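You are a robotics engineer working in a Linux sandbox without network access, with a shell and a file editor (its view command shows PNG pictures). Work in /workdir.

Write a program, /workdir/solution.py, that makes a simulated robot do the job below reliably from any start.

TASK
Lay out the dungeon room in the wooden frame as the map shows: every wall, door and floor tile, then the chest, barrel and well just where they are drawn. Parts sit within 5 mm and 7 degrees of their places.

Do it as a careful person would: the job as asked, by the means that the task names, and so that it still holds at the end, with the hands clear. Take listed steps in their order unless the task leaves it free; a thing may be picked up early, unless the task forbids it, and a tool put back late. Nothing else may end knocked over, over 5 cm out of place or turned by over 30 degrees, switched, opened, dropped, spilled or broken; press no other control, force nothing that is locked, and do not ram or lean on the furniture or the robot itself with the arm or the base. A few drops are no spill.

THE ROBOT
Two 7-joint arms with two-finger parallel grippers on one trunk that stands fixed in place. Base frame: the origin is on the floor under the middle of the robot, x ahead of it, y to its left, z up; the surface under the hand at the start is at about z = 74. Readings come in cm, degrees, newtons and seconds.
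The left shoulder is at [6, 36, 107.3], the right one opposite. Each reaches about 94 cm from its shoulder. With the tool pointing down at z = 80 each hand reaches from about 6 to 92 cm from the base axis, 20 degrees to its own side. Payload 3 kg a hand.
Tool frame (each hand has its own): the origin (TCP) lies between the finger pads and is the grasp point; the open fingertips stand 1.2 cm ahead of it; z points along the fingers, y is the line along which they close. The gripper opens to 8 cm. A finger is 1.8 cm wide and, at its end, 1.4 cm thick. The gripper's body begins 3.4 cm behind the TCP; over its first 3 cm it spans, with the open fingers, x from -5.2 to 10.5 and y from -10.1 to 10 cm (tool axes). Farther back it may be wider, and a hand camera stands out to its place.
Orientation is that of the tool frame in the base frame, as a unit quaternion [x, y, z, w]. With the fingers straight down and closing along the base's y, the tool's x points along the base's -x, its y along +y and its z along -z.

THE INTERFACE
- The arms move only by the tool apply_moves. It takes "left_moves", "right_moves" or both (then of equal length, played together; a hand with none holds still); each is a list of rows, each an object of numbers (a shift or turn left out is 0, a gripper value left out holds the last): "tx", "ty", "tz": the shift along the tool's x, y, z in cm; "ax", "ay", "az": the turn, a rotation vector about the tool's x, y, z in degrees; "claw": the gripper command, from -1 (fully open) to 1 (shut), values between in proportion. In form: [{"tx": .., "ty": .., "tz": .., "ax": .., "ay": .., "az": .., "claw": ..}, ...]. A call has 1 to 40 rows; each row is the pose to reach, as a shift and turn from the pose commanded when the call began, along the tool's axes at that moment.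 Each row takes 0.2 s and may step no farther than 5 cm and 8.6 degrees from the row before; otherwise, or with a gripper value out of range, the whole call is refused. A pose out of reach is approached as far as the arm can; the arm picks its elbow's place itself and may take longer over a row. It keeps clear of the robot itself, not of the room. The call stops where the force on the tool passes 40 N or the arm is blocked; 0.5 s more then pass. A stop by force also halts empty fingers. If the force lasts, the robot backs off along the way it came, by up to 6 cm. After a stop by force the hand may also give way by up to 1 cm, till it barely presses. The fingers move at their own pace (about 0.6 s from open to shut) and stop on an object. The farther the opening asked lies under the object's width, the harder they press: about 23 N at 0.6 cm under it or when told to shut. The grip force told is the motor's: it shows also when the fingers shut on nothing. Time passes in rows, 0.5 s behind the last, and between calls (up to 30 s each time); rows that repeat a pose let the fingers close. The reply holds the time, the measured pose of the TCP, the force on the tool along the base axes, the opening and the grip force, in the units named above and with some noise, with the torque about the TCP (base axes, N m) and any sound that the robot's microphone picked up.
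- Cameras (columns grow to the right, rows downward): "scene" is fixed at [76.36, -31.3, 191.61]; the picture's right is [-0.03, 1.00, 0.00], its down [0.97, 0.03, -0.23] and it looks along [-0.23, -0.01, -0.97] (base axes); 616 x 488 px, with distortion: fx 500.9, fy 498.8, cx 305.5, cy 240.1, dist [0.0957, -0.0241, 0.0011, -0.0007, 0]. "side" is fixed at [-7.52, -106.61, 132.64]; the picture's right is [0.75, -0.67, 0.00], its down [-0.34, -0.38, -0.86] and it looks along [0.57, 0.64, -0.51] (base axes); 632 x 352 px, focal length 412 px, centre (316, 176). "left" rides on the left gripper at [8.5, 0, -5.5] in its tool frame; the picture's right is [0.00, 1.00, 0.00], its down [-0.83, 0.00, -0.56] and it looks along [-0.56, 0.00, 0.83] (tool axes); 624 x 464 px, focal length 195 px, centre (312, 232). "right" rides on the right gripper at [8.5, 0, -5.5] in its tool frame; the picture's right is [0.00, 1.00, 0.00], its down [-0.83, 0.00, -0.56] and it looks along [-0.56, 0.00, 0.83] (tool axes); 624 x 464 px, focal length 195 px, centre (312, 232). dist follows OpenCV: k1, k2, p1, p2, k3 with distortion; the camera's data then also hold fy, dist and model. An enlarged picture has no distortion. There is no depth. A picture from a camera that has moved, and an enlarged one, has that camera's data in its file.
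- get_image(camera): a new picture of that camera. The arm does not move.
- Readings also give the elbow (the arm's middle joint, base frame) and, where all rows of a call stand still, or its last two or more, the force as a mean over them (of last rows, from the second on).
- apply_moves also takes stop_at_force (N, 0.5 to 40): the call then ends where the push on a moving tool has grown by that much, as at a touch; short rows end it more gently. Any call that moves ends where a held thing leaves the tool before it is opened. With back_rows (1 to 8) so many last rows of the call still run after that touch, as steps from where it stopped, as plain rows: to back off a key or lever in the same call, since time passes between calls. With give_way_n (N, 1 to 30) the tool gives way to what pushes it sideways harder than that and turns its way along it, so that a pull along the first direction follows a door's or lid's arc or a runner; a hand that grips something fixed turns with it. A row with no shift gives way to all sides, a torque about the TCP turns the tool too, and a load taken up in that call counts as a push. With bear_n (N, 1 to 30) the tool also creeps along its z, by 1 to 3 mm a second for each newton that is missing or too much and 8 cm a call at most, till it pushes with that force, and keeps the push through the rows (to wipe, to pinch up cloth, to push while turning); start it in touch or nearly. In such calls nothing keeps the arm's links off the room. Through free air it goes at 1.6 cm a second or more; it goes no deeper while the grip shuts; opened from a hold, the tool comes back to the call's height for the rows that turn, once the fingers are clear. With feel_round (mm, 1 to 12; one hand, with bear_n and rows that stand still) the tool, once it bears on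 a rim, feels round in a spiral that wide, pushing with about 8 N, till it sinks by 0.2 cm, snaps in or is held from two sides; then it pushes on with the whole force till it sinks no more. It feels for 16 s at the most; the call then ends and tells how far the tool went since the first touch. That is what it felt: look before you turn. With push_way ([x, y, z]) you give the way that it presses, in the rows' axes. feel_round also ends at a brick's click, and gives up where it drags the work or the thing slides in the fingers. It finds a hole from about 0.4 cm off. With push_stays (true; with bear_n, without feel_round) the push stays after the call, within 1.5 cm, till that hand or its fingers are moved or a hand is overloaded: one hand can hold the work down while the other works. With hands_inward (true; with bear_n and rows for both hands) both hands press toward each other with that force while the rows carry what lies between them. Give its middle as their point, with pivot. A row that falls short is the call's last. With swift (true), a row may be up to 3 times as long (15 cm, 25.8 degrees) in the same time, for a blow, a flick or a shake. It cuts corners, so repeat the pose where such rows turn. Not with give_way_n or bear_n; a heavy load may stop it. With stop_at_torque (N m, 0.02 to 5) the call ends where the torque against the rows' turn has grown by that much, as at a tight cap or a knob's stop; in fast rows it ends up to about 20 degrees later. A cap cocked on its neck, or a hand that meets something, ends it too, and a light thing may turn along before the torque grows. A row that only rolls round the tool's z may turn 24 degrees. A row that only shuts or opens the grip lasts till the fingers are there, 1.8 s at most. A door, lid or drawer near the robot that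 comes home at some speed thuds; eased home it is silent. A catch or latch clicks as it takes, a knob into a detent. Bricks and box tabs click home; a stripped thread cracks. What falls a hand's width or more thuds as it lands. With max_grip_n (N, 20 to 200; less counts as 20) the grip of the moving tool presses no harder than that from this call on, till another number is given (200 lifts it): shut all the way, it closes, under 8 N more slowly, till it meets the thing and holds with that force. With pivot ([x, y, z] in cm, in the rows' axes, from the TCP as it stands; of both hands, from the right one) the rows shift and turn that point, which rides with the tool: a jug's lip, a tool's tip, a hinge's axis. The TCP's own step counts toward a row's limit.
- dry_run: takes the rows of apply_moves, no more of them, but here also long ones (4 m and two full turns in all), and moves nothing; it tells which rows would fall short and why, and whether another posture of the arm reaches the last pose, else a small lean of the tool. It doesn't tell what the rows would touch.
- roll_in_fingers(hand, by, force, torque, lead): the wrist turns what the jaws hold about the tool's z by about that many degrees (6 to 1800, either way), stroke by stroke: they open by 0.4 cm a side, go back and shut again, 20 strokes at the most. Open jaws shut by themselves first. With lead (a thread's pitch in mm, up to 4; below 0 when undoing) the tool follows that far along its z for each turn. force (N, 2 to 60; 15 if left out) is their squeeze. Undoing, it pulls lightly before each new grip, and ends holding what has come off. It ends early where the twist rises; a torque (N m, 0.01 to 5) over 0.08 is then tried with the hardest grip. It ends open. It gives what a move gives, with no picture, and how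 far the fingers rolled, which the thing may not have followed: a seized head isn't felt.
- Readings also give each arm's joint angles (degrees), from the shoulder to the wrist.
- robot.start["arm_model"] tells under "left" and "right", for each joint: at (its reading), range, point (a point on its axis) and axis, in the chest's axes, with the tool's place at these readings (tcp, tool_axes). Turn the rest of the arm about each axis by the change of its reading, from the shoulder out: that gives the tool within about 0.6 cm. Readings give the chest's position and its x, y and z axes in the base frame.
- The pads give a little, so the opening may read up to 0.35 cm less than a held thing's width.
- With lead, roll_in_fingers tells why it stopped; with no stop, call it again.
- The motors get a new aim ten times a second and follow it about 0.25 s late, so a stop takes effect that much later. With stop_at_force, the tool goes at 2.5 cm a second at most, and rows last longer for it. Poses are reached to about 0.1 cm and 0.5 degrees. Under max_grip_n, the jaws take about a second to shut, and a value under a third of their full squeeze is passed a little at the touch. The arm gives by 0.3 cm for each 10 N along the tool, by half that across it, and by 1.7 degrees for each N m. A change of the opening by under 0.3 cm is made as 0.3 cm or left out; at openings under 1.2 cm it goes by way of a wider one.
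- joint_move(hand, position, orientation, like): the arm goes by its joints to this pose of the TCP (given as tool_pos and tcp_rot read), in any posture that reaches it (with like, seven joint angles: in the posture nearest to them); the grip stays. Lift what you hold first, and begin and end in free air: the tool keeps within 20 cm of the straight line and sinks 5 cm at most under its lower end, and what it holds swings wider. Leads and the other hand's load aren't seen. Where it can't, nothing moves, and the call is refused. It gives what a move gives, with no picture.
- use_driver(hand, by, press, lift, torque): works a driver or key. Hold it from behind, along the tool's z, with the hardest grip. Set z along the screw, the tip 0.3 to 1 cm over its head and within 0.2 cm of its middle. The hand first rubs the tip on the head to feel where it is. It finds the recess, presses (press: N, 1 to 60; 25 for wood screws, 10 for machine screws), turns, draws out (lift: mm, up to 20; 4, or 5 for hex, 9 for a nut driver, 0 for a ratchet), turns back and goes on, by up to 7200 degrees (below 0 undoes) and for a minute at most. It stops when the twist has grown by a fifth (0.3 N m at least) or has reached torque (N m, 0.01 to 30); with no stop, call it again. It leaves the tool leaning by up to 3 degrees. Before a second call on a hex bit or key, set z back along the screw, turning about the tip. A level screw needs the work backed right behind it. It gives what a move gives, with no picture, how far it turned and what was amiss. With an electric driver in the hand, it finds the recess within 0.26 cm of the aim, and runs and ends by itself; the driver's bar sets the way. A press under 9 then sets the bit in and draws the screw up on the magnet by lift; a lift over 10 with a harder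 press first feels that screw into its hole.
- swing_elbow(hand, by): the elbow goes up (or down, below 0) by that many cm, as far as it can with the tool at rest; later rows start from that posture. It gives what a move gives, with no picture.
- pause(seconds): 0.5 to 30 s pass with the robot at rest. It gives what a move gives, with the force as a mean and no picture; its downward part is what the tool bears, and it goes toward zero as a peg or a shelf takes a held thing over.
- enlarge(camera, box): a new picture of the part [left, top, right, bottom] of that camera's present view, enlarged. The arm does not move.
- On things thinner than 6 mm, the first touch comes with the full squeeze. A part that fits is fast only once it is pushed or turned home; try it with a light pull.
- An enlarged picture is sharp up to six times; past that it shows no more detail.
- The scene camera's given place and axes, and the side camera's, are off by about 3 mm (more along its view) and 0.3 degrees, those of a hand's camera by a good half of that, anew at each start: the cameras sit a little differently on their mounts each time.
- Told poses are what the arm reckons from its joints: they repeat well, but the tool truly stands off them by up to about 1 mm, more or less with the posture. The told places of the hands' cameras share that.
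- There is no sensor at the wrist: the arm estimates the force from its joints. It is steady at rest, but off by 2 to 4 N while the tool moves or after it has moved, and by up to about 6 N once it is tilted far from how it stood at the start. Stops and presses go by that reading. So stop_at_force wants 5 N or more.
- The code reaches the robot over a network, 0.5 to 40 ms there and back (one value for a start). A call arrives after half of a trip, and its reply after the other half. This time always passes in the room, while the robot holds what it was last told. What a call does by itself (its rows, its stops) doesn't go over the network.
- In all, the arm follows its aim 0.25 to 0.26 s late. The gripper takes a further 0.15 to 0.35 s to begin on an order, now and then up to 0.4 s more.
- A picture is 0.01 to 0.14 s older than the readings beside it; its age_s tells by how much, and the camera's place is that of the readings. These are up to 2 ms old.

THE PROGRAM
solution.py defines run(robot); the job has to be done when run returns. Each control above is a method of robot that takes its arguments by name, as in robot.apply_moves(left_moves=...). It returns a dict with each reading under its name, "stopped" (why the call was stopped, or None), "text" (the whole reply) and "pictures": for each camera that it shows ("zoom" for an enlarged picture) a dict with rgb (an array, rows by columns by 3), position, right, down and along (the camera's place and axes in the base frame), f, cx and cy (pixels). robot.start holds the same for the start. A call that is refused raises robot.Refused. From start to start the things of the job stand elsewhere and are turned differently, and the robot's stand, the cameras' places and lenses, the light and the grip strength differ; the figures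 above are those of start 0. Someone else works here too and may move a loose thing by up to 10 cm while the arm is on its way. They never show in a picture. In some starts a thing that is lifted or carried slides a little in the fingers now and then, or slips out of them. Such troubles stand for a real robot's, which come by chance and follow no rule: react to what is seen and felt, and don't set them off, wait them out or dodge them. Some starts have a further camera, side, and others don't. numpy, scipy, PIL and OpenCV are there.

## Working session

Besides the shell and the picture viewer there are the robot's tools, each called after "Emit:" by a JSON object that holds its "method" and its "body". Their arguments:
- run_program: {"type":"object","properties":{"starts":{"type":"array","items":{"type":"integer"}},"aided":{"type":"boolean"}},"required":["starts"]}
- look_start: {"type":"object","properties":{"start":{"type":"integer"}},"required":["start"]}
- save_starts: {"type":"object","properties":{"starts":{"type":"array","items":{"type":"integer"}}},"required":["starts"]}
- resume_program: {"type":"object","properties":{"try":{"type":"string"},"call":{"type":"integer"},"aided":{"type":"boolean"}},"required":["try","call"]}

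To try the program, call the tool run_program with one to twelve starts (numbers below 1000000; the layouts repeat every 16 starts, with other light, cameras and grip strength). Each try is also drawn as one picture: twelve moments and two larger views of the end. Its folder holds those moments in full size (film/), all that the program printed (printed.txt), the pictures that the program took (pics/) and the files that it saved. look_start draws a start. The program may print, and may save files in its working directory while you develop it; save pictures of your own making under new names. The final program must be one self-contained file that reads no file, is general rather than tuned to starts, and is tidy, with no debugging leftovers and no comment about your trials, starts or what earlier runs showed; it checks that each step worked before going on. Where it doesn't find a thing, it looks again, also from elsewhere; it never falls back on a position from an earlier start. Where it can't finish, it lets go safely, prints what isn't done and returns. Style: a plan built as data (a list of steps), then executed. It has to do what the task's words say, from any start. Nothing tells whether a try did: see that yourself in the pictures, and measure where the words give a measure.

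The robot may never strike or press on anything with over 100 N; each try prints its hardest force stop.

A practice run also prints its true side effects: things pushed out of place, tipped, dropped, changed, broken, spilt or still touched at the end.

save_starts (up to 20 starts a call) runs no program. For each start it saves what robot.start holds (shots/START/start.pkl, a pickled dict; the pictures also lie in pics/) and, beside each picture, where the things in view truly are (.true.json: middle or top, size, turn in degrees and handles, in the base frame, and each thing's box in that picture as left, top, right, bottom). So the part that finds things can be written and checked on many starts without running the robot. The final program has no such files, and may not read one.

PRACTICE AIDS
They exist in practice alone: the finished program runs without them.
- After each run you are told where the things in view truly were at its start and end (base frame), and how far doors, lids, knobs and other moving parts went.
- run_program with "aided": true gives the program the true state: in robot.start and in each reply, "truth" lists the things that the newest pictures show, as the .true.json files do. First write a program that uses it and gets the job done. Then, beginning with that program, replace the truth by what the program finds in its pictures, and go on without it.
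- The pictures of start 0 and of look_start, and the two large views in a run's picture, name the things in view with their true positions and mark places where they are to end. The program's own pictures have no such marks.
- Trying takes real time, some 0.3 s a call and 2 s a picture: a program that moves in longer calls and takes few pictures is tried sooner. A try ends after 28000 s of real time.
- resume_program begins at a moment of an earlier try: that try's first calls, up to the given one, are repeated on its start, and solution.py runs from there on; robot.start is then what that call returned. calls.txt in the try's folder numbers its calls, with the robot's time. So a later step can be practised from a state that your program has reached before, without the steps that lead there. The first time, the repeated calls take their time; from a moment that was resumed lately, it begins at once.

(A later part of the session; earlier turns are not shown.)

```bash
cd /workdir && cat src/k_work.py
```

```text
# ---------------------------------------------------------------------------- looking and handling

def orient(arm, eye):
    """Find and measure the frame and the map. Returns the scene and what the map shows."""
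    def look_from(pose, points=None):
        if stopped := arm.move(pose):
            raise Stuck(stopped)
        arm.square_elbow()
        return eye.look(points)

    for x, y in ((48, -36), (50, -22), (48, -50), (56, -36)):
        views = [look_from(hand_pose((x, y, TABLE_ABOUT + 28)))]
        frame = find_frame(views[0])
        if frame is not None:
            break
    else:
        raise Stuck("the frame was not found")
    rim = carried(frame, corners(grown(FRAME.blocks[0], 0.8)))
    for yaw, x, lean in ((-90, 0, 0), (0, -4, -28), (0, 0, 0), (90, 0, 0), (180, 0, 0)):
        views.append(look_from(frame @ hand_pose((x, 0, 14), yaw, lean), rim))
    for x, y, z in ((-5, 6, 29), (-9, 0, 27), (-7, 14, 27), (-7, -8, 30)):
        views.append(look_from(frame @ hand_pose((x, y, z), 0, 40)))
        frame, eye.correction, misfit = calibrate(views, frame)
        board = find_board(views[-1])
        if board is not None and misfit < 0.6:
            view = eye.look(carried(board, PLAN_CORNERS * 1.15))
            board = find_board(view)
            if board is not None and (drawing := read_map(view, board)):
                return Scene(frame, board), drawing
    raise Stuck("the map could not be read")


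@dataclass
class Hold:
    """A piece in the fingers."""
    piece: Body
    grasp: Grasp
    hand: np.ndarray        # the hand's pose in the piece's axes, as last seen
    skin: Skin = None


class Worker:
    """Looks at pieces and handles them, and keeps the scene up to date."""

    # Where the hand looks over the mat from: radius and bearing from the shoulder, turn and lean.
    LOOKOUTS = ([(34, bearing, 0, 0) for bearing in (-56, -28, 0, 28, 56)]
                + [(52, bearing, 0, 0) for bearing in (48, 18, -18, -48)]
                + [(64, -36, 0, 0), (64, 32, 0, 0)]
                + [(74, bearing, 180, -18) for bearing in (35, 17, -20, -38)])

    def __init__(self, arm, eye, scene):
        self.arm, self.eye, self.scene = arm, eye, scene
        self.planner = Planner(scene, arm)
        self.hold = None

    def lost(self, piece, what):
        """Note that the piece has to be looked for. Returns the trouble to raise."""
        self.scene.lose(piece)
        return Trouble(f"the {piece.kind} {what}", piece.middle)

    # ---- moving

    def feel(self):
        """Keep the held piece with the hand, and notice when it is gone."""
        if hold := self.hold:
            hold.piece.pose = self.arm.pose @ inverse(hold.hand)
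            if self.arm.opening < hold.grasp.width - 0.65 or self.arm.dropped:
                self.hold = None
                raise self.lost(hold.piece, "slipped out of the fingers")

    def press(self, *goals, **options):
        """Move where a stop is no trouble. Returns why it stopped early, or None."""
        stopped = self.arm.move(*goals, **options)
        self.feel()
        return stopped

    def move(self, *goals, **options):
        if stopped := self.press(*goals, **options):
            raise Trouble(stopped, self.arm.pose[:3, 3])

    def route(self, goal, opening=None):
        poses = self.planner.route(goal, max(self.arm.opening, opening or 0), self.hold and self.hold.piece)
        if poses is None:
            raise Trouble("there is no free way for the hand")
        return poses

    def go(self, goal, opening=None):
        if not self.hold:
            self.unwind()
        self.move(*self.route(goal, opening), opening=opening, step=2.8 if self.hold else 4.5)
        self.arm.square_elbow()
        self.feel()

    def unwind(self):
        """If the arm has wound up, bring it back to an easy posture, high over the table."""
        if self.arm.wound:
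            self.press(*self.route(self.arm.home))
            if length((self.arm.pose - self.arm.home)[:3, 3]) < 12:
                self.arm.unwind()
                self.feel()

    def rise(self):
        """Go straight up till the fingers are over the walls."""
        clear = self.scene.table + FRAME_FLOOR + WALL_TOP + TIP + 0.8
        if self.arm.pose[2, 3] < clear:
            self.move(at_height(self.arm.pose, clear), step=1.5)

    # ---- looking

    def look_from(self, poses, points=None):
        """A view from the first of these poses that the hand can get to, or None."""
        for pose in poses:
            if self.planner.is_free(pose, 2.5) and self.planner.route(pose, WIDE_OPEN):
                self.go(pose, WIDE_OPEN)
                return self.eye.look(points)
        return None

    def close_up(self, piece, margin=1.0):
        return self.eye.look(carried(piece.pose, corners(grown(piece.form.bounds, margin))))

    def look_over_mat(self, shift):
        arm, table = self.arm, self.scene.table
        views = [self.look_from(hand_pose(arm.around(radius - back, bearing + shift, table + z),
                                          bearing + shift + turn, lean)
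                                for back, z in ((0, 26), (4, 30)))
                 for radius, bearing, turn, lean in self.LOOKOUTS]
        return [view for view in views if view]

    def look_at_faces(self, piece, side):
        """A view in which a face of the piece's wall shows, or None."""
        return self.look_from(piece.pose @ upright(yaw=side * yaw) @ hand_pose((x, 0, 13), 0, lean)
                              for x, lean in ((-1, 0), (2, -15), (-6, 20), (7, -35))
                              for yaw in (90, 60, -90, -120))

    def inspect(self, place):
        """Measure the heights around a place from three sides, and revise the scene by them."""
        arm, relief = self.arm, Relief(self.scene.table)
        bearing = arm.bearing(place)
        radius = np.clip(length((place - arm.shoulder)[:2]), 34, 70)
        turns = sorted((-90, 20, 130), reverse=bool(arm.roll(arm.pose) > 0))
        for turn in turns:
            first = self.look_from(hand_pose(arm.around(radius - back, bearing, relief.table + 16 + up),
                                             bearing + turn)
                                   for back, up in ((0, 0), (3, 1), (6, 2), (10, 4), (15, 6)))
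            if first:
                middle, views = arm.pose, [first]
                for x, y in ((-1.0, 1.75), (-1.0, -1.75), (2.0, 0.0)):
                    self.move(middle @ shifted(x, y))
                    views.append(self.eye.look())
                relief.add(views)
        if relief.views:
            self.scene.revise(relief, place)

    def confirm(self, piece, view):
        """See that the piece, and those by it, stand as they are thought to."""
        scene, before = self.scene, piece.pose
        if scene.fit(piece, [view], (0.5, 0.25, 0.15)) < 0.55:
            piece.pose = before
            if not piece.inspected:
                raise self.lost(piece, "is not where it was seen")
        elif not piece.inspected and (spot := scene.surprise(view, piece.place)) is not None:
            piece.inspected = True
            raise Trouble(f"something by the {piece.kind} has moved", spot)

    def look_at_held(self):
        view = self.close_up(self.hold.piece)
        self.feel()
        return view

    def shifted_too_far(self):
        self.press(self.arm.pose)
        return Trouble(f"the {self.hold.piece.kind} has shifted too far in the fingers")

    def watch(self):
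        """See how the held tile lies in the fingers now."""
        hold, view = self.hold, self.look_at_held()
        pose, likeness = hold.skin.find(view, hold.piece, *Skin.IN_FINGERS)
        if likeness < Skin.ALIKE:
            raise self.shifted_too_far()
        hold.piece.pose, hold.hand = pose, inverse(pose) @ view.hand

    def find_again(self, piece, skin, motions):
        """See where a piece that was let go or pushed lies now."""
        pose, likeness = skin.find(self.close_up(piece), piece, *motions)
        if likeness < Skin.ALIKE:
            raise self.lost(piece, "is not where it was left")
        piece.pose = pose

    # ---- handling

    def take(self, piece, grasp):
        arm, scene = self.arm, self.scene
        self.go(self.planner.backed_off(piece.pose @ grasp.before), grasp.opening)
        if scene.on_mat(piece):
            self.confirm(piece, self.eye.look())
        piece.inspected, hand = False, piece.pose @ grasp.before
        above = self.planner.backed_off(hand)
        if not (stopped := arm.move(above, above, hand, stop_at_force=10)):
            arm.grip(0)
        if stopped or not -0.45 < arm.opening - grasp.width < 0.35:
            arm.grip(grasp.opening)
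            arm.move(above, step=1.5)
            raise self.lost(piece, "was not between the fingers")
        scene.loose.remove(piece)
        self.hold = Hold(piece, grasp, grasp.pose)
        if not grasp.square:
            self.feel()

    def memorise(self):
        """Measure the piece that was just gripped on the mat, and note how it looks."""
        hold = self.hold
        view = self.close_up(hold.piece)
        if self.scene.fit(hold.piece, [view], (0.4, 0.2, 0.1)) < 0.55:
            self.let_go()
            raise self.lost(hold.piece, "is not gripped as planned")
        hold.hand, hold.skin = inverse(hold.piece.pose) @ view.hand, Skin(view, hold.piece)

    def let_go(self):
        hold, self.hold = self.hold, None
        self.scene.loose.append(hold.piece)
        self.arm.grip(min(hold.grasp.width + 0.8, WIDE_OPEN))
        self.rise()

    def seat(self, way, bias):
        """Bring the held piece down a way into the frame. Returns whether it sits at the end."""
        hold = self.hold
        self.watch()
        if length(turn_of(inverse(hold.grasp.pose) @ hold.hand)) > 20 or not self.planner.allows(hold, way):
            raise self.shifted_too_far()
        far, near, low, last = (shifted(*bias * way.outward) @ pose for pose in way.hands(hold.hand))
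        self.press(far, far, near, near, low, low, last, raised(last, -0.08), step=0.3, stop_at_force=9)
        self.watch()
        return hold.piece.is_at(way.poses[-1], 0.3, 0.22, 4.0)

    def put_tile(self, way):
        """Set the held tile into the frame, let it go and see that it stays."""
        hold, piece = self.hold, self.hold.piece
        self.memorise()
        self.go(way.hands(hold.hand)[0])
        for bias in (0.03, 0.13, -0.07, 0.2):
            if self.seat(way, bias):
                break
            far = way.hands(hold.hand)[0]
            self.move(*[at_height(self.arm.pose, far[2, 3])] * 2, far, step=0.5)
        else:
            raise Trouble(f"the {piece.kind} does not go down", piece.place)
        self.let_go()
        piece.pose = upright(*piece.place[:2], way.level, yaw_of(piece.pose))
        self.find_again(piece, hold.skin, Skin.LET_GO)

    def put_prop(self, way):
        """Stand the held prop in the room, let it go and see where it stays."""
        hold, prop = self.hold, self.hold.piece
        self.memorise()
        above, *_, last = way.hands(hold.hand)
        self.go(above)
        colours = self.scene.colours(prop, [self.look_at_held()])
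        if colours.overlap(prop.pose, colours.views) < Colours.ALIKE <= colours.fitted(prop.pose)[0]:
            raise self.shifted_too_far()
        self.press(above, above, raised(last, -0.08), step=0.3, stop_at_force=9)
        self.let_go()
        prop.pose = way.poses[-1]
        overlap, prop.pose = self.scene.colours(prop, [self.close_up(prop, 2.0)]).fitted(prop.pose)
        if overlap < Colours.ALIKE or not prop.is_at(way.poses[-1], *IN_PLACE):
            raise self.lost(prop, "does not stand where it was left")

    def put_down(self, way):
        """Lower the held piece onto the mat, let it go and see how it stands."""
        piece, (above, last) = self.hold.piece, way.hands(self.hold.hand)
        self.go(above)
        self.press(raised(last, -0.3), step=0.25, stop_at_force=8)
        self.let_go()
        piece.pose = way.poses[-1]
        if tilt_of(piece.pose) > 1:
            raise self.lost(piece, "is let go on its edge or side")
        self.confirm(piece, self.close_up(piece, 2.5))

    def carry_out(self, move):
        try:
            self.take(move.piece, move.grasp)
            put_in = self.put_prop if move.piece.kind in PROPS else self.put_tile
            (put_in if move.way.precise else self.put_down)(move.way)
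        except Trouble:
            self.planner.setbacks[move.piece, move.grasp.approach] += 1
            raise

    def set_aside(self, piece):
        """Carry the piece to a free spot, else drag it; or first move what is in the way of that."""
        blocked = []
        while blocked.count(piece) < 2:
            move = piece not in blocked and self.planner.move_aside(piece) or self.planner.drag(piece)
            if not move:
                break
            if not move.blockers:
                return self.drag(move) if isinstance(move, Drag) else self.carry_out(move)
            blocked.append(piece)
            piece = move.blockers[0]
        raise self.lost(piece, "cannot be taken where it lies")

    def drag(self, drag):
        piece, before = drag.piece, drag.piece.middle
        self.go(self.planner.backed_off(drag.hand), 0)
        if self.scene.on_mat(piece):
            self.confirm(piece, self.eye.look())
        hand = shifted(*piece.middle - before) @ drag.hand
        above = self.planner.backed_off(hand)
        self.move(above, above, raised(hand, 0.6), stop_at_force=10)
        self.press(raised(hand, -0.6), step=0.1, stop_at_force=6)
        hand = raised(self.arm.pose, -0.12)
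        self.press(hand, hand, shifted(*drag.shift) @ hand, step=0.4, stop_at_force=20)
        piece.pose = shifted(*(self.arm.pose - hand)[:2, 3]) @ piece.pose
        self.move(raised(self.arm.pose, 0.6), self.planner.backed_off(self.arm.pose), step=1.0)
        raise self.lost(piece, "was dragged, as it could not be taken where it lay")

    def lay_down(self):
        """Put the held piece on a free spot of the mat, as near to upright as the hand allows."""
        self.unwind()
        piece = self.hold.piece
        for landing in landings(piece):
            ways = sorted(self.planner.ways_aside(piece, landing),
                          key=lambda way: way.cost + length(turn_of(inverse(piece.pose) @ way.poses[0])) / 90)
            for way in ways:
                poses = way.hands(self.hold.hand)
                if (hand_tilt(poses[0]) < MOST_TILT and self.planner.allows(self.hold, way)
                        and self.arm.reaches(*poses)):
                    return self.put_down(way)
        self.put_down_here()
        raise self.lost(piece, "found no room on the mat")

    def put_down_here(self):
        """Lower the held piece till it meets something, and let it go."""
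        self.press(raised(self.arm.pose, self.scene.table - self.hold.piece.bottom),
                   step=0.25, stop_at_force=6)
        self.let_go()

    def push(self, tile, goal):
        """Slide a floor tile with the fingertips, along the side on which it is farthest off.

        One that rides on a neighbour is pushed off it, by its raised edge and from over the walls.
        """
        if not (rides := tilt_of(tile.pose) > 5):
            tile.pose = upright(*tile.place[:2], goal[2, 3], yaw_of(tile.pose))
        miss = goal[:3, 3] - tile.place
        direction = max((side * goal[:3, axis] for axis in (0, 1) for side in (-1, 1)),
                        key=(tile.pose[:3, 2] if rides else miss).dot)
        height, run_up, beyond = (1.45, 1.2, 0.3) if rides else (0.25, 0.6, 0.0)
        ahead, shift = direction * (HALF + FINGER_WIDTH / 2), direction * (direction @ miss + beyond)
        tips = tile.place - ahead + (miss[2] + height + TIP) * UP
        for turn in (0, 180):
            yaw = np.degrees(np.arctan2(direction[1], direction[0])) + turn
            start, end = hand_pose(tips - run_up * direction, yaw), hand_pose(tips + shift, yaw)
            blockers = self.scene.blockers(hands([start], 1.5), -0.1)
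            if blockers is not None and self.arm.leeway(start) > 0:
                break
        else:
            raise self.lost(tile, "cannot be pushed where it lies")
        if blockers:
            return self.set_aside(blockers[0])
        self.go(raised(start, 3.0), 1.5)
        skin = Skin(self.close_up(tile), tile)
        self.move(start, stop_at_force=10)
        self.press(end, step=0.25, stop_at_force=10)
        reached, back = self.arm.pose[:3, 3] + ahead, shifted(*-0.4 * direction) @ self.arm.pose
        self.move(back, back, raised(back, 3.0), step=1.0)
        tile.pose = shifted(*(shift - miss)[:2]) @ goal @ upright(
            yaw=90 * round(yaw_of(inverse(goal) @ tile.pose) / 90))
        if rides:
            raise Trouble(f"the {tile.kind} rode on its neighbour", tile.place)
        self.find_again(tile, skin, Skin.SLID)
        # Whatever it looks like, the tile cannot lie where the fingers have been.
        tile.pose = shifted(*direction * max(direction @ (reached - tile.place), 0)) @ tile.pose
```

```bash
cd /workdir && cat src/l_job.py; cat dev/wrap.py; ls runs/032_start98 runs/032_start94
```

```text
# ---------------------------------------------------------------------------- executing the plan

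class Job:
    """Always does the first step of the plan that is not done; a step may come undone again."""

    def __init__(self, worker, plan):
        self.worker, self.scene, self.plan = worker, worker.scene, plan
        self.lays = [step for step in plan if isinstance(step, Lay)]
        self.pieces = {}            # for each Lay, the piece that was put there
        self.doubts = []            # places that have to be inspected
        self.tried, self.finished = set(), set()
        self.attempts = Counter()   # for each step, while so many pieces are laid
        self.actions = {Recover: self.recover, Survey: self.survey, Tidy: self.tidy, Lay: self.lay,
                        Push: self.push, KeepInReach: self.keep_in_reach, Check: self.check}

    def is_done(self, step):
        match step:
            case Recover():
                return not (self.worker.hold or self.doubts)
            case Survey():
                return not self.wanted() - self.stock()
            case Tidy():
                return not self.scene.astray()
            case Lay():
                return self.pieces.get(step) in self.scene.laid
            case Push(lay):
                return self.is_done(lay) and self.pieces[lay].is_at(self.goal(lay), 0.36, 0.3, 5)
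        return step in self.finished

    def undone(self):
        return [step for step in self.plan if not self.is_done(step)]

    def goal(self, lay):
        return self.scene.in_frame(lay.place)

    def wanted(self):
        return Counter(lay.kind for lay in self.lays if not self.is_done(lay))

    def stock(self):
        return Counter(piece.kind for piece in self.scene.loose)

    def execute(self):
        while undone := self.undone():
            step = undone[0]
            self.tried.add(step)
            self.attempts[step, len(self.scene.laid)] += 1
            if self.attempts[step, len(self.scene.laid)] > step.patience:
                raise Stuck(f"{step} failed too often")
            try:
                self.actions[type(step)](step)
            except (Trouble, self.worker.arm.robot.Refused) as trouble:
                print(f"{step}: {trouble}")
                if getattr(trouble, "place", None) is not None:
                    self.doubts.append(trouble.place)
            self.accept()

    def accept(self):
        """Count the pieces as laid that are seen to lie where a step has tried to put them."""
        for lay in self.lays:
            bounds = (FINGER_ROOM + 1, 0.7, 15) if Push(lay) in self.plan else IN_PLACE
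            for piece in self.scene.loose:
                if (lay in self.tried and not self.is_done(lay) and piece.kind == lay.kind
                        and piece.is_at(self.goal(lay), *bounds)):
                    self.scene.loose.remove(piece)
                    self.scene.laid.append(piece)
                    self.pieces = {other: own for other, own in self.pieces.items() if own is not piece}
                    self.pieces[lay] = piece

    def recover(self, _):
        if self.worker.hold:
            return self.worker.lay_down()
        self.worker.rise()
        place = self.doubts[0]
        self.doubts = [other for other in self.doubts if length((other - place)[:2]) > 6]
        self.worker.inspect(place)

    def survey(self, step):
        """Look over the whole mat, and again at what is unclear; inspect what may be missing."""
        worker, scene = self.worker, self.scene
        views = worker.look_over_mat((0, 6, -6)[(self.attempts[step, len(scene.laid)] - 1) % 3])
        for side in (1, -1, 0):
            scene.recognise(views)
            missing, surplus = self.wanted() - self.stock(), self.stock() - self.wanted()
            unclear = [piece for piece in scene.loose if piece.kind is None or piece.doubtful
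                       or (side < 0 and missing and piece.kind in surplus)]
            if not side or not (unclear or missing):
                break
            views += filter(None, [worker.look_at_faces(piece, side) for piece in unclear])
        if missing:
            strangers = joined(sorted((piece for piece in scene.loose if piece.kind == kind),
                                      key=attrgetter("match"))[:count] for kind, count in surplus.items())
            scene.loose = [piece for piece in scene.loose if piece not in strangers]
            scene.lost = [Body(FORMS[kind], np.eye(4), kind) for kind in missing.elements()]
            self.doubts += [piece.place for piece in strangers or [scene.frame]]

    def tidy(self, _):
        self.worker.set_aside(max(self.scene.astray(), key=attrgetter("bottom")))

    def lay(self, step):
        worker = self.worker
        pieces = [piece for piece in self.scene.loose if piece.kind == step.kind]
        move = worker.planner.best_move(pieces, ways_in(step, self.scene))
        if move is None:
            worker.set_aside(max(pieces, key=lambda piece: worker.arm.leeway(hand_pose(piece.place))))
        elif move.blockers:
            worker.set_aside(move.blockers[0])
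        else:
            worker.carry_out(move)

    def push(self, step):
        self.worker.push(self.pieces[step.lay], self.goal(step.lay))

    def keep_in_reach(self, step):
        finished = Scene(self.scene.frame.pose, self.scene.board.pose)
        finished.laid = [Body(FORMS[lay.kind], self.goal(lay)) for lay in self.lays if lay.kind not in PROPS]
        planner = Planner(finished, self.worker.arm)
        prop = next(piece for piece in self.scene.loose if piece.kind == step.kind)
        if planner.best_move([prop], planner.ways_aside(prop)):
            self.finished.add(step)
        else:
            self.worker.set_aside(prop)

    def check(self, step):
        for prop in [piece for piece in self.scene.laid if piece.kind in PROPS]:
            self.scene.lose(prop)
        self.worker.inspect(self.scene.frame.place)
        self.accept()
        if self.undone()[0] == step:
            self.finished.add(step)


def run(robot):
    arm, job = Arm(robot, "right"), None
    try:
        other = Arm(robot, "left")
        other.move(hand_pose((32, min(other.pose[1, 3], 20), 112)), hand_pose((30, 34, 112)))
        eye = Eye(robot, arm)
        scene, drawing = orient(arm, eye)
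        job = Job(Worker(arm, eye, scene), build_plan(drawing))
        job.execute()
        print("The room is laid out.")
    except (Stuck, robot.Refused) as reason:
        print(f"Stopped: {reason}. Not done:", "; ".join(map(str, job.undone())) if job else "everything")
    with suppress(Trouble, robot.Refused):
        if job and job.worker.hold:
            job.worker.put_down_here()
    arm.move(at_height(arm.pose, max(arm.pose[2, 3], TABLE_ABOUT + 16)), hand_pose((45, -36, 102)))


# ---- development logging (not part of the final program)
import pickle, time, traceback, io, base64, zlib
np.set_printoptions(suppress=True, linewidth=200, precision=2)
_out=open('log.txt','w'); _log=[]; _S={'n':0,'clock':0,'calls':0}; _snaps=[]; _RESUME=None
def P(*a): print(f"[{_S['clock']:.0f} p{_S['n']-1}]",*a,file=_out,flush=True)
def _p(T): return np.r_[T[:3,3],turn_of(T)].round(2)
def _q(T): return f'({T[0,3]:.1f},{T[1,3]:.1f},{T[2,3]:.1f} y{yaw_of(T):.0f} t{tilt_of(T):.0f})'
def _wrap(cls,name,after=None,before=None):
    f=getattr(cls,name)
    def g(*a,**k):
        if before: before(*a,**k)
        t=time.time(); r=f(*a,**k)
        if after: after(r,time.time()-t,*a,**k)
        return r
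    setattr(cls,name,g)
def _note(r,t,arm,reply):
    _S['clock']=reply.get('clock',0); _S['reply']=reply
    if r: P('  STOP',r[:110],arm.pose[:3,3],reply.get(arm.hand+'_ft_force'),arm.opening)
    if 'sound' in reply.get('text','') or 'thud' in reply.get('text',''): P('  SOUND',[l for l in reply['text'].split('\n') if 'sound' in l or 'thud' in l])
_wrap(Arm,'note',_note)
def _look(v,t,eye,*a):
    v.n=_S['n']; _S['n']+=1
    _log.append(dict(tag='view',n=v.n,opening=v.opening,pic=dict(rgb=cv2.imencode('.png',v.rgb.astype(np.uint8))[1],f=v.focal,cx=v.centre[0]+.5,cy=v.centre[1]+.5,right=v.told[:3,0],down=v.told[:3,1],along=v.told[:3,2],position=v.told[:3,3])))
_wrap(Eye,'look',_look)
def _mv(r,t,arm,*g,**k):
    if r=='the hand fell short': P('  SHORT',_p(g[-1]),_p(arm.pose),_S['reply'].get(arm.hand+'_joint angles'),_S['reply']['text'][:200])
_wrap(Arm,'move',_mv)
_wrap(Arm,'grip',lambda r,t,arm,o:P('  grip',round(o,2),'->',arm.opening,_S['reply'].get(arm.hand+'_finger_force'),_S['reply'].get(arm.hand+'_ft_force')))
_wrap(Arm,'reaches',lambda r,t,arm,*g:r or P('  dry run refuses',g[-1][:3,3],arm.angles(g[-1]),round(arm.leeway(g[-1]),1),'from',arm.pose[:3,3],arm.angles(arm.pose),_S['dry'][:400]))
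def _state(sc): return dict(laid=[(p.kind,p.pose) for p in sc.laid],loose=[(p.kind,p.pose) for p in sc.loose],lost=[(p.kind,p.pose) for p in sc.lost])
def _rec(r,t,sc,views):
    P(f'recognise {t:.0f}s',len(sc.loose),' '.join(f'{p.kind}{"?"*int(p.doubtful)}({p.place[0]:.1f},{p.place[1]:.1f},{yaw_of(p.pose):.0f}{"T"*int(tilt_of(p.pose)>5)})' for p in sc.loose))
    _log.append(dict(tag='survey',views=[v.n for v in views],**_state(sc)))
_wrap(Scene,'recognise',_rec)
def _rev0(sc,relief,place):
    _S['rev']={p:p.pose for p in sc.laid+sc.loose+sc.lost}
    _log.append(dict(tag='revise',views=[v.n for v in relief.views],place=place,**_state(sc)))
    P('  through',[(p.kind,round(relief.seen_through(p)/len(p.form.faces[0]),3)) for p in sc.laid+sc.loose if relief.seen_through(p)>0.03*len(p.form.faces[0])])
_wrap(Scene,'revise',lambda r,t,sc,rel,pl:P(f' REVISE {t:.0f}s at',pl.round(1),[v.n for v in rel.views],[f'{p.kind}{_q(w)}->{_q(p.pose)}' for p,w in _S['rev'].items() if p.pose is not w],'lost',[p.kind for p in sc.lost]),_rev0)
def _fit(r,t,sc,p,views,*o):
    if len(views)==1 and o[:1]!=((0.25,0.15),):
        d=inverse(_S['was'])@p.pose; P(f'  fit {r:.2f} moved',_p(d)[[0,1,5]]); _log.append(dict(tag='fit',view=views[0].n,kind=p.kind,was=_S['was'],pose=p.pose,loose=[(q.kind,q.pose) for q in sc.besides(p)],laid=[(q.kind,q.pose) for q in sc.laid]))
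_wrap(Scene,'fit',_fit,lambda sc,p,*a:_S.update(was=p.pose))
_wrap(Skin,'__init__',lambda r,t,s,v,p:setattr(s,'ref',(v.n,p.pose)))
def _find(r,t,s,v,p,m,*a,**k):
    P(f'  skin {r[1]:.2f} in hand axes',_p(inverse(v.hand)@r[0]@inverse(p.pose)@v.hand),'at',_p(inverse(_S['job'].scene.frame.pose)@r[0]))
    _log.append(dict(tag='skin',ref=s.ref,view=v.n,kind=p.kind,was=p.pose,pose=r[0],like=r[1],held=m is Skin.IN_FINGERS[0]))
_wrap(Skin,'find',_find)
def _co(w,m):
    a=w.arm; P(' MOVE',m.piece.kind,_q(m.piece.pose),'hand',a.angles(m.piece.pose@m.grasp.pose).round(),'->',_q(m.way.poses[-1]),a.angles(m.way.poses[-1]@m.grasp.pose).round(),f'w{m.grasp.width:.2f} c{m.grasp.cost:.1f} s{m.grasp.skew},{m.grasp.sweep} way{m.way.cost:.1f}','' if m.way.precise else 'ASIDE')
_wrap(Worker,'carry_out',None,_co)
_wrap(Worker,'seat',lambda r,t,j,way,*a:P('  seat',r,_p(inverse(way.poses[-1])@j.hold.piece.pose),_S['reply'].get('right_ft_force')))
for _n in ('recover','survey','tidy','lay','push','keep_in_reach','check'):
    _wrap(Job,_n,None,lambda j,s:P('STEP',f"#{len(_snaps)-1}",s,'j',np.round(j.worker.arm.joints[:3]),'off',j.worker.arm.offset))
_wrap(Arm,'unwind',lambda r,t,a:P('  UNWOUND',a.joints),lambda a:P('  UNWIND',a.joints))
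_wrap(Planner,'drag',lambda r,t,p,b:P('  DRAG',b.kind,round(t),r and (p.arm.angles(r.hand),r.shift,p.arm.leeway(r.hand),[b.kind for b in r.blockers])))
_wrap(Scene,'search_by_colour',lambda r,t,s,p,*a:P('  colour',p.kind,round(r[0],2),r[1] is not None and _q(r[1])))
def _cf(r,t,c,pose,*a):
    if len(c.views)==1: P('  colour fit',round(r[0],2),_p(inverse(pose)@r[1])); _log.append(dict(tag='colour',view=c.views[0][0].n,form=[k for k,f in FORMS.items() if f is c.prop_form][0],was=pose,pose=r[1]))
_wrap(Colours,'fitted',_cf)
def _ov(r,t,c,pose,views):
    if views is c.views: P('  colour in hand',round(r,2)); _log.append(dict(tag='colour',view=c.views[0][0].n,form=[k for k,f in FORMS.items() if f is c.prop_form][0],was=pose,pose=pose))
_wrap(Colours,'overlap',_ov)
class _Pk(pickle.Pickler):
    def persistent_id(self,o):
        if isinstance(o,(Form,type)):
            for k,v in globals().items():
                if v is o and not k.startswith('_') and (isinstance(o,Form) or o.__module__==Job.__module__): return k
class _Up(pickle.Unpickler):
    def persistent_load(self,k): return globals()[k]
def _snap(job):
    _S['job']=job; w=job.worker; f=io.BytesIO()
    _Pk(f).dump(dict(job={k:v for k,v in vars(job).items() if k not in('worker','actions')},setbacks=w.planner.setbacks,hold=w.hold,shoulder=w.arm.shoulder,eye=dict(mount=w.eye.mount,correction=w.eye.correction,whole=dict(rgb=np.zeros(w.eye.whole['rgb'].shape,np.uint8),**{k:w.eye.whole[k] for k in('f','cx','cy')}))))
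    _snaps.append((_S['calls'],_S['clock'],zlib.compress(f.getvalue())))
_wrap(Job,'execute',None,_snap)
_wrap(Job,'accept',lambda r,t,j:_snap(j))
_ti=Trouble.__init__
def _tinit(self,*a): _ti(self,*a); P('TROUBLE',*a)
Trouble.__init__=_tinit
class _Proxy:
    def __init__(s,r): s.r=r; s.start=r.start; s.Refused=r.Refused
    def __getattr__(s,n):
        def f(**k):
            try: r=getattr(s.r,n)(**k)
            except s.Refused as e: P('REFUSED',n,e); raise
            if n=='dry_run': _S['dry']=r['text']
            _S['calls']+=1
            return r
        return f
def _resumed(robot):
    d=_Up(io.BytesIO(zlib.decompress(base64.b64decode(_RESUME[1])))).load(); _S['calls']=_RESUME[0]
    arm=Arm.__new__(Arm); arm.robot,arm.hand,arm.shoulder,arm.offset=robot,'right',d['shoulder'],np.zeros(3); arm.home=hand_pose(arm.around(45,0,104)); arm.note(robot.start)
    eye=Eye.__new__(Eye); vars(eye).update(d['eye'],robot=robot,arm=arm)
    w=Worker(arm,eye,d['job']['scene']); w.planner.setbacks,w.hold=d['setbacks'],d['hold']
    job=Job(w,d['job']['plan']); vars(job).update(d['job']); job.attempts.clear(); _S['job']=job
    _hook(job)
    try: job.execute(); print('done')
    except Stuck as e: print('Stuck',e)
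    arm.move(at_height(arm.pose,90),hand_pose((45,-36,102)))
def _hook(job): pass
_run=run
def run(robot):
    t=time.time()
    try: (_resumed if _RESUME else _run)(_Proxy(robot))
    except Exception: P(traceback.format_exc()); raise
    finally:
        j=_S.get('job'); P('real time',round(time.time()-t),'peak MB',__import__('resource').getrusage(0).ru_maxrss//1024)
        if j: pickle.dump(dict(log=_log,snaps=_snaps,mount=j.worker.eye.mount,correction=j.worker.eye.correction,frame=j.scene.frame.pose,board=j.scene.board.pose,end=_state(j.scene)),open('log.pkl','wb'))
runs/032_start94:
calls.txt
film
film.png
log.pkl
log.txt
pics
printed.txt
solution.py

runs/032_start98:
calls.txt
film
film.png
log.pkl
log.txt
pics
printed.txt
solution.py
```

```bash
cd /workdir && tail -50 runs/032_start98/log.txt | cut -c1-330; echo; grep -n "door corner" runs/032_start94/log.txt | head -5
```

```text
[561 p122] STEP #31 the door at (-7.6, 2.5) j [-47.  23. -12.] off [-0.02 -0.02 -0.02]
[561 p122]  MOVE door (33.9,-85.1,74.1 y-1 t0) hand [-0. -7. -1.] -> (53.7,-34.5,75.0 y90 t0) [ 7.  0. 90.] w1.06 c0.0 s0,0 way0.0 
[563 p123]   fit 0.99 moved [-0.01  0.02 -0.18]
[567 p123]   grip 0 -> 1.07 25.9 [3.1, -3.9, -0.5]
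[567 p124]   fit 0.98 moved [ 0.01 -0.05  0.43]
[567 p124] TROUBLE there is no free way for the hand
[567 p124] STEP #32 recovering j [-49.  28.  -9.] off [-0.01 -0.02 -0.03]
[572 p124]   STOP stopped in row 10 (right hand): the force on the tool changed by as much as was asked; the commanded pose now  [ 35.41 -78.72  79.21] [0.6, -1.1, 0.2] 1.07
[573 p124]   grip 1.86 -> 1.87 0.0 [0.6, -0.9, 0.2]
[574 p125]   fit 0.99 moved [ 0.05 -0.01 -0.53]
[574 p125] STEP #33 the door at (-7.6, 2.5) j [-44.  20. -11.] off [ 0.02 -0.02 -0.02]
[574 p125]  MOVE door (35.7,-80.7,74.1 y-1 t0) hand [-0. -0. -1.] -> (53.7,-34.5,75.0 y90 t0) [ 0.  0. 90.] w1.06 c0.0 s0,0 way0.0 
[577 p126]   fit 0.96 moved [-0.05  0.04 -0.38]
[581 p126]   grip 0 -> 1.07 26.2 [1.1, -1.9, 0.2]
[581 p127]   fit 0.95 moved [0.05 0.07 0.8 ]
[581 p127] TROUBLE there is no free way for the hand
[581 p127] STEP #34 recovering j [-38.  26. -15.] off [ 0.    0.02 -0.03]
[588 p127]   grip 1.86 -> 1.87 0.0 [1.1, -3.4, -0.8]
[589 p128]   fit 0.99 moved [-0.06 -0.14 -1.25]
[589 p128] STEP #35 the door at (-7.6, 2.5) j [-39.  28. -16.] off [-0.03 -0.01 -0.02]
[589 p128]  MOVE door (38.7,-85.5,74.1 y-1 t0) hand [ 0. 15. -1.] -> (53.7,-34.5,75.0 y90 t0) [-15.  -0.  90.] w1.06 c0.0 s0,0 way0.0 
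[591 p129]   fit 0.95 moved [-0.01  0.02 -0.5 ]
[595 p129]   grip 0 -> 1.08 25.7 [0.0, -2.9, -0.2]
[595 p130]   fit 0.99 moved [0.01 0.06 0.77]
[595 p130] TROUBLE there is no free way for the hand
[595 p130] STEP #36 recovering j [-31.  38. -22.] off [-0.07  0.03  0.02]
[599 p130]   STOP stopped in row 5 (right hand): the force on the tool changed by as much as was asked; the commanded pose now l [ 34.29 -83.18  80.41] [0.1, -2.2, 1.2] 1.04
[600 p130]   grip 1.86 -> 1.85 0.1 [0.0, -2.1, 1.1]
[602 p131]   fit 0.99 moved [ 0.3  -0.   -1.28]
[602 p131] STEP #37 the door at (-7.6, 2.5) j [-31.  29. -25.] off [-0.06  0.01 -0.01]
[602 p131]  MOVE door (34.2,-85.1,74.1 y-1 t0) hand [ 0. 15. -1.] -> (53.7,-34.5,75.0 y90 t0) [-15.  -0.  90.] w1.06 c0.0 s0,0 way0.0 
[604 p132]   fit 0.93 moved [-0.03  0.01 -0.06]
[608 p132]   grip 0 -> 1.07 26.2 [-0.2, -2.9, -0.6]
[608 p133]   fit 1.00 moved [0.02 0.01 0.45]
[608 p133] TROUBLE there is no free way for the hand
[608 p133] STEP #38 recovering j [-32.  34. -24.] off [-0.08 -0.02 -0.02]
[613 p133]   STOP stopped in row 10 (right hand): the force on the tool changed by as much as was asked; the commanded pose now  [ 35.84 -78.82  79.19] [-0.1, -3.9, 1.8] 1.07
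[614 p133]   grip 1.86 -> 1.87 0.1 [-0.2, -3.7, 2.0]
[616 p134]   fit 0.99 moved [ 0.03 -0.07 -0.61]
[616 p134] STEP #39 the door at (-7.6, 2.5) j [-27.  25. -25.] off [-0.06  0.01 -0.  ]
[616 p134]  MOVE door (35.6,-80.8,74.1 y-1 t0) hand [ -0. -15.  -1.] -> (53.7,-34.5,75.0 y90 t0) [15.  0. 90.] w1.06 c0.0 s0,0 way0.0 
[618 p135]   fit 0.99 moved [-0.01  0.02  0.  ]
[622 p135]   grip 0 -> 1.07 26.2 [1.2, -2.9, -0.3]
[622 p136]   fit 0.97 moved [ 0.04  0.01 -0.01]
[622 p136] TROUBLE there is no free way for the hand
[622 p136] STEP #40 recovering j [-56.  25.   2.] off [ 0.03  0.   -0.01]
[627 p136]   STOP stopped in row 10 (right hand): the force on the tool changed by as much as was asked; the commanded pose now  [ 36.54 -74.37  79.21] [0.1, -1.5, -0.9] 1.07
[628 p136]   grip 1.86 -> 1.87 0.0 [0.2, -1.4, -0.6]
[630 p137]   fit 0.99 moved [-0.   -0.03 -0.51]
[633 p137] real time 1012 peak MB 367

2:[81 p22] recognise 54s 19 wall(42.7,-67.2,-70) corner(76.3,-68.4,-32) corner(61.2,-58.0,68) wall(44.7,-11.3,46) wall(75.5,-59.8,-66) grate(43.7,-53.3,53) wall(61.6,6.8,-177) door(56.2,-70.4,103) wall(55.0,-17.2,90) door corner(65.1,-49.1,-158) corner(80.6,13.1,-132) door(52.5,2.2,-137) flagstone(37.3,-39.1,38) None(74.0,4.2,-155) flagstone(67.2,-12.6,-13) flagstone(54.1,-49.2,29) well(61.9,-80.1,1) chest(61.3,18.0,169) barrel(46.4,-80.0,0)
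3:[104 p23] recognise 35s 19 wall(42.7,-67.2,-70) corner(76.3,-68.4,-32) corner(61.2,-58.0,68) wall(44.7,-11.3,46) corner(80.6,13.1,-132) wall(75.5,-59.8,-66) wall(61.6,6.9,-177) grate(43.7,-53.3,53) door(56.2,-70.4,103) door corner(65.1,-49.1,-158) wall(74.0,4.3,-155) door(52.5,2.2,-137) wall(55.0,-17.2,90) flagstone(37.3,-39.1,38) flagstone(54.1,-49.2,29) flagstone(67.2,-12.6,-14) well(61.9,-80.1,1) chest(61.3,18.0,169) barrel(46.4,-80.0,0)
133:[502 p116]   through [('door corner', np.float64(0.66))]
134:[502 p116]  REVISE 4s at [ 68.2 -57.2  75.1] [105, 109, 113] ['door corner(65.1,-49.1,74.1 y-158 t0)->(68.5,-56.4,74.1 y-158 t0)'] lost []
165:[592 p131] STEP #25 the door corner at (7.6, 7.6) j [-13.  33.   8.] off [-0.   -0.02  0.  ]
```

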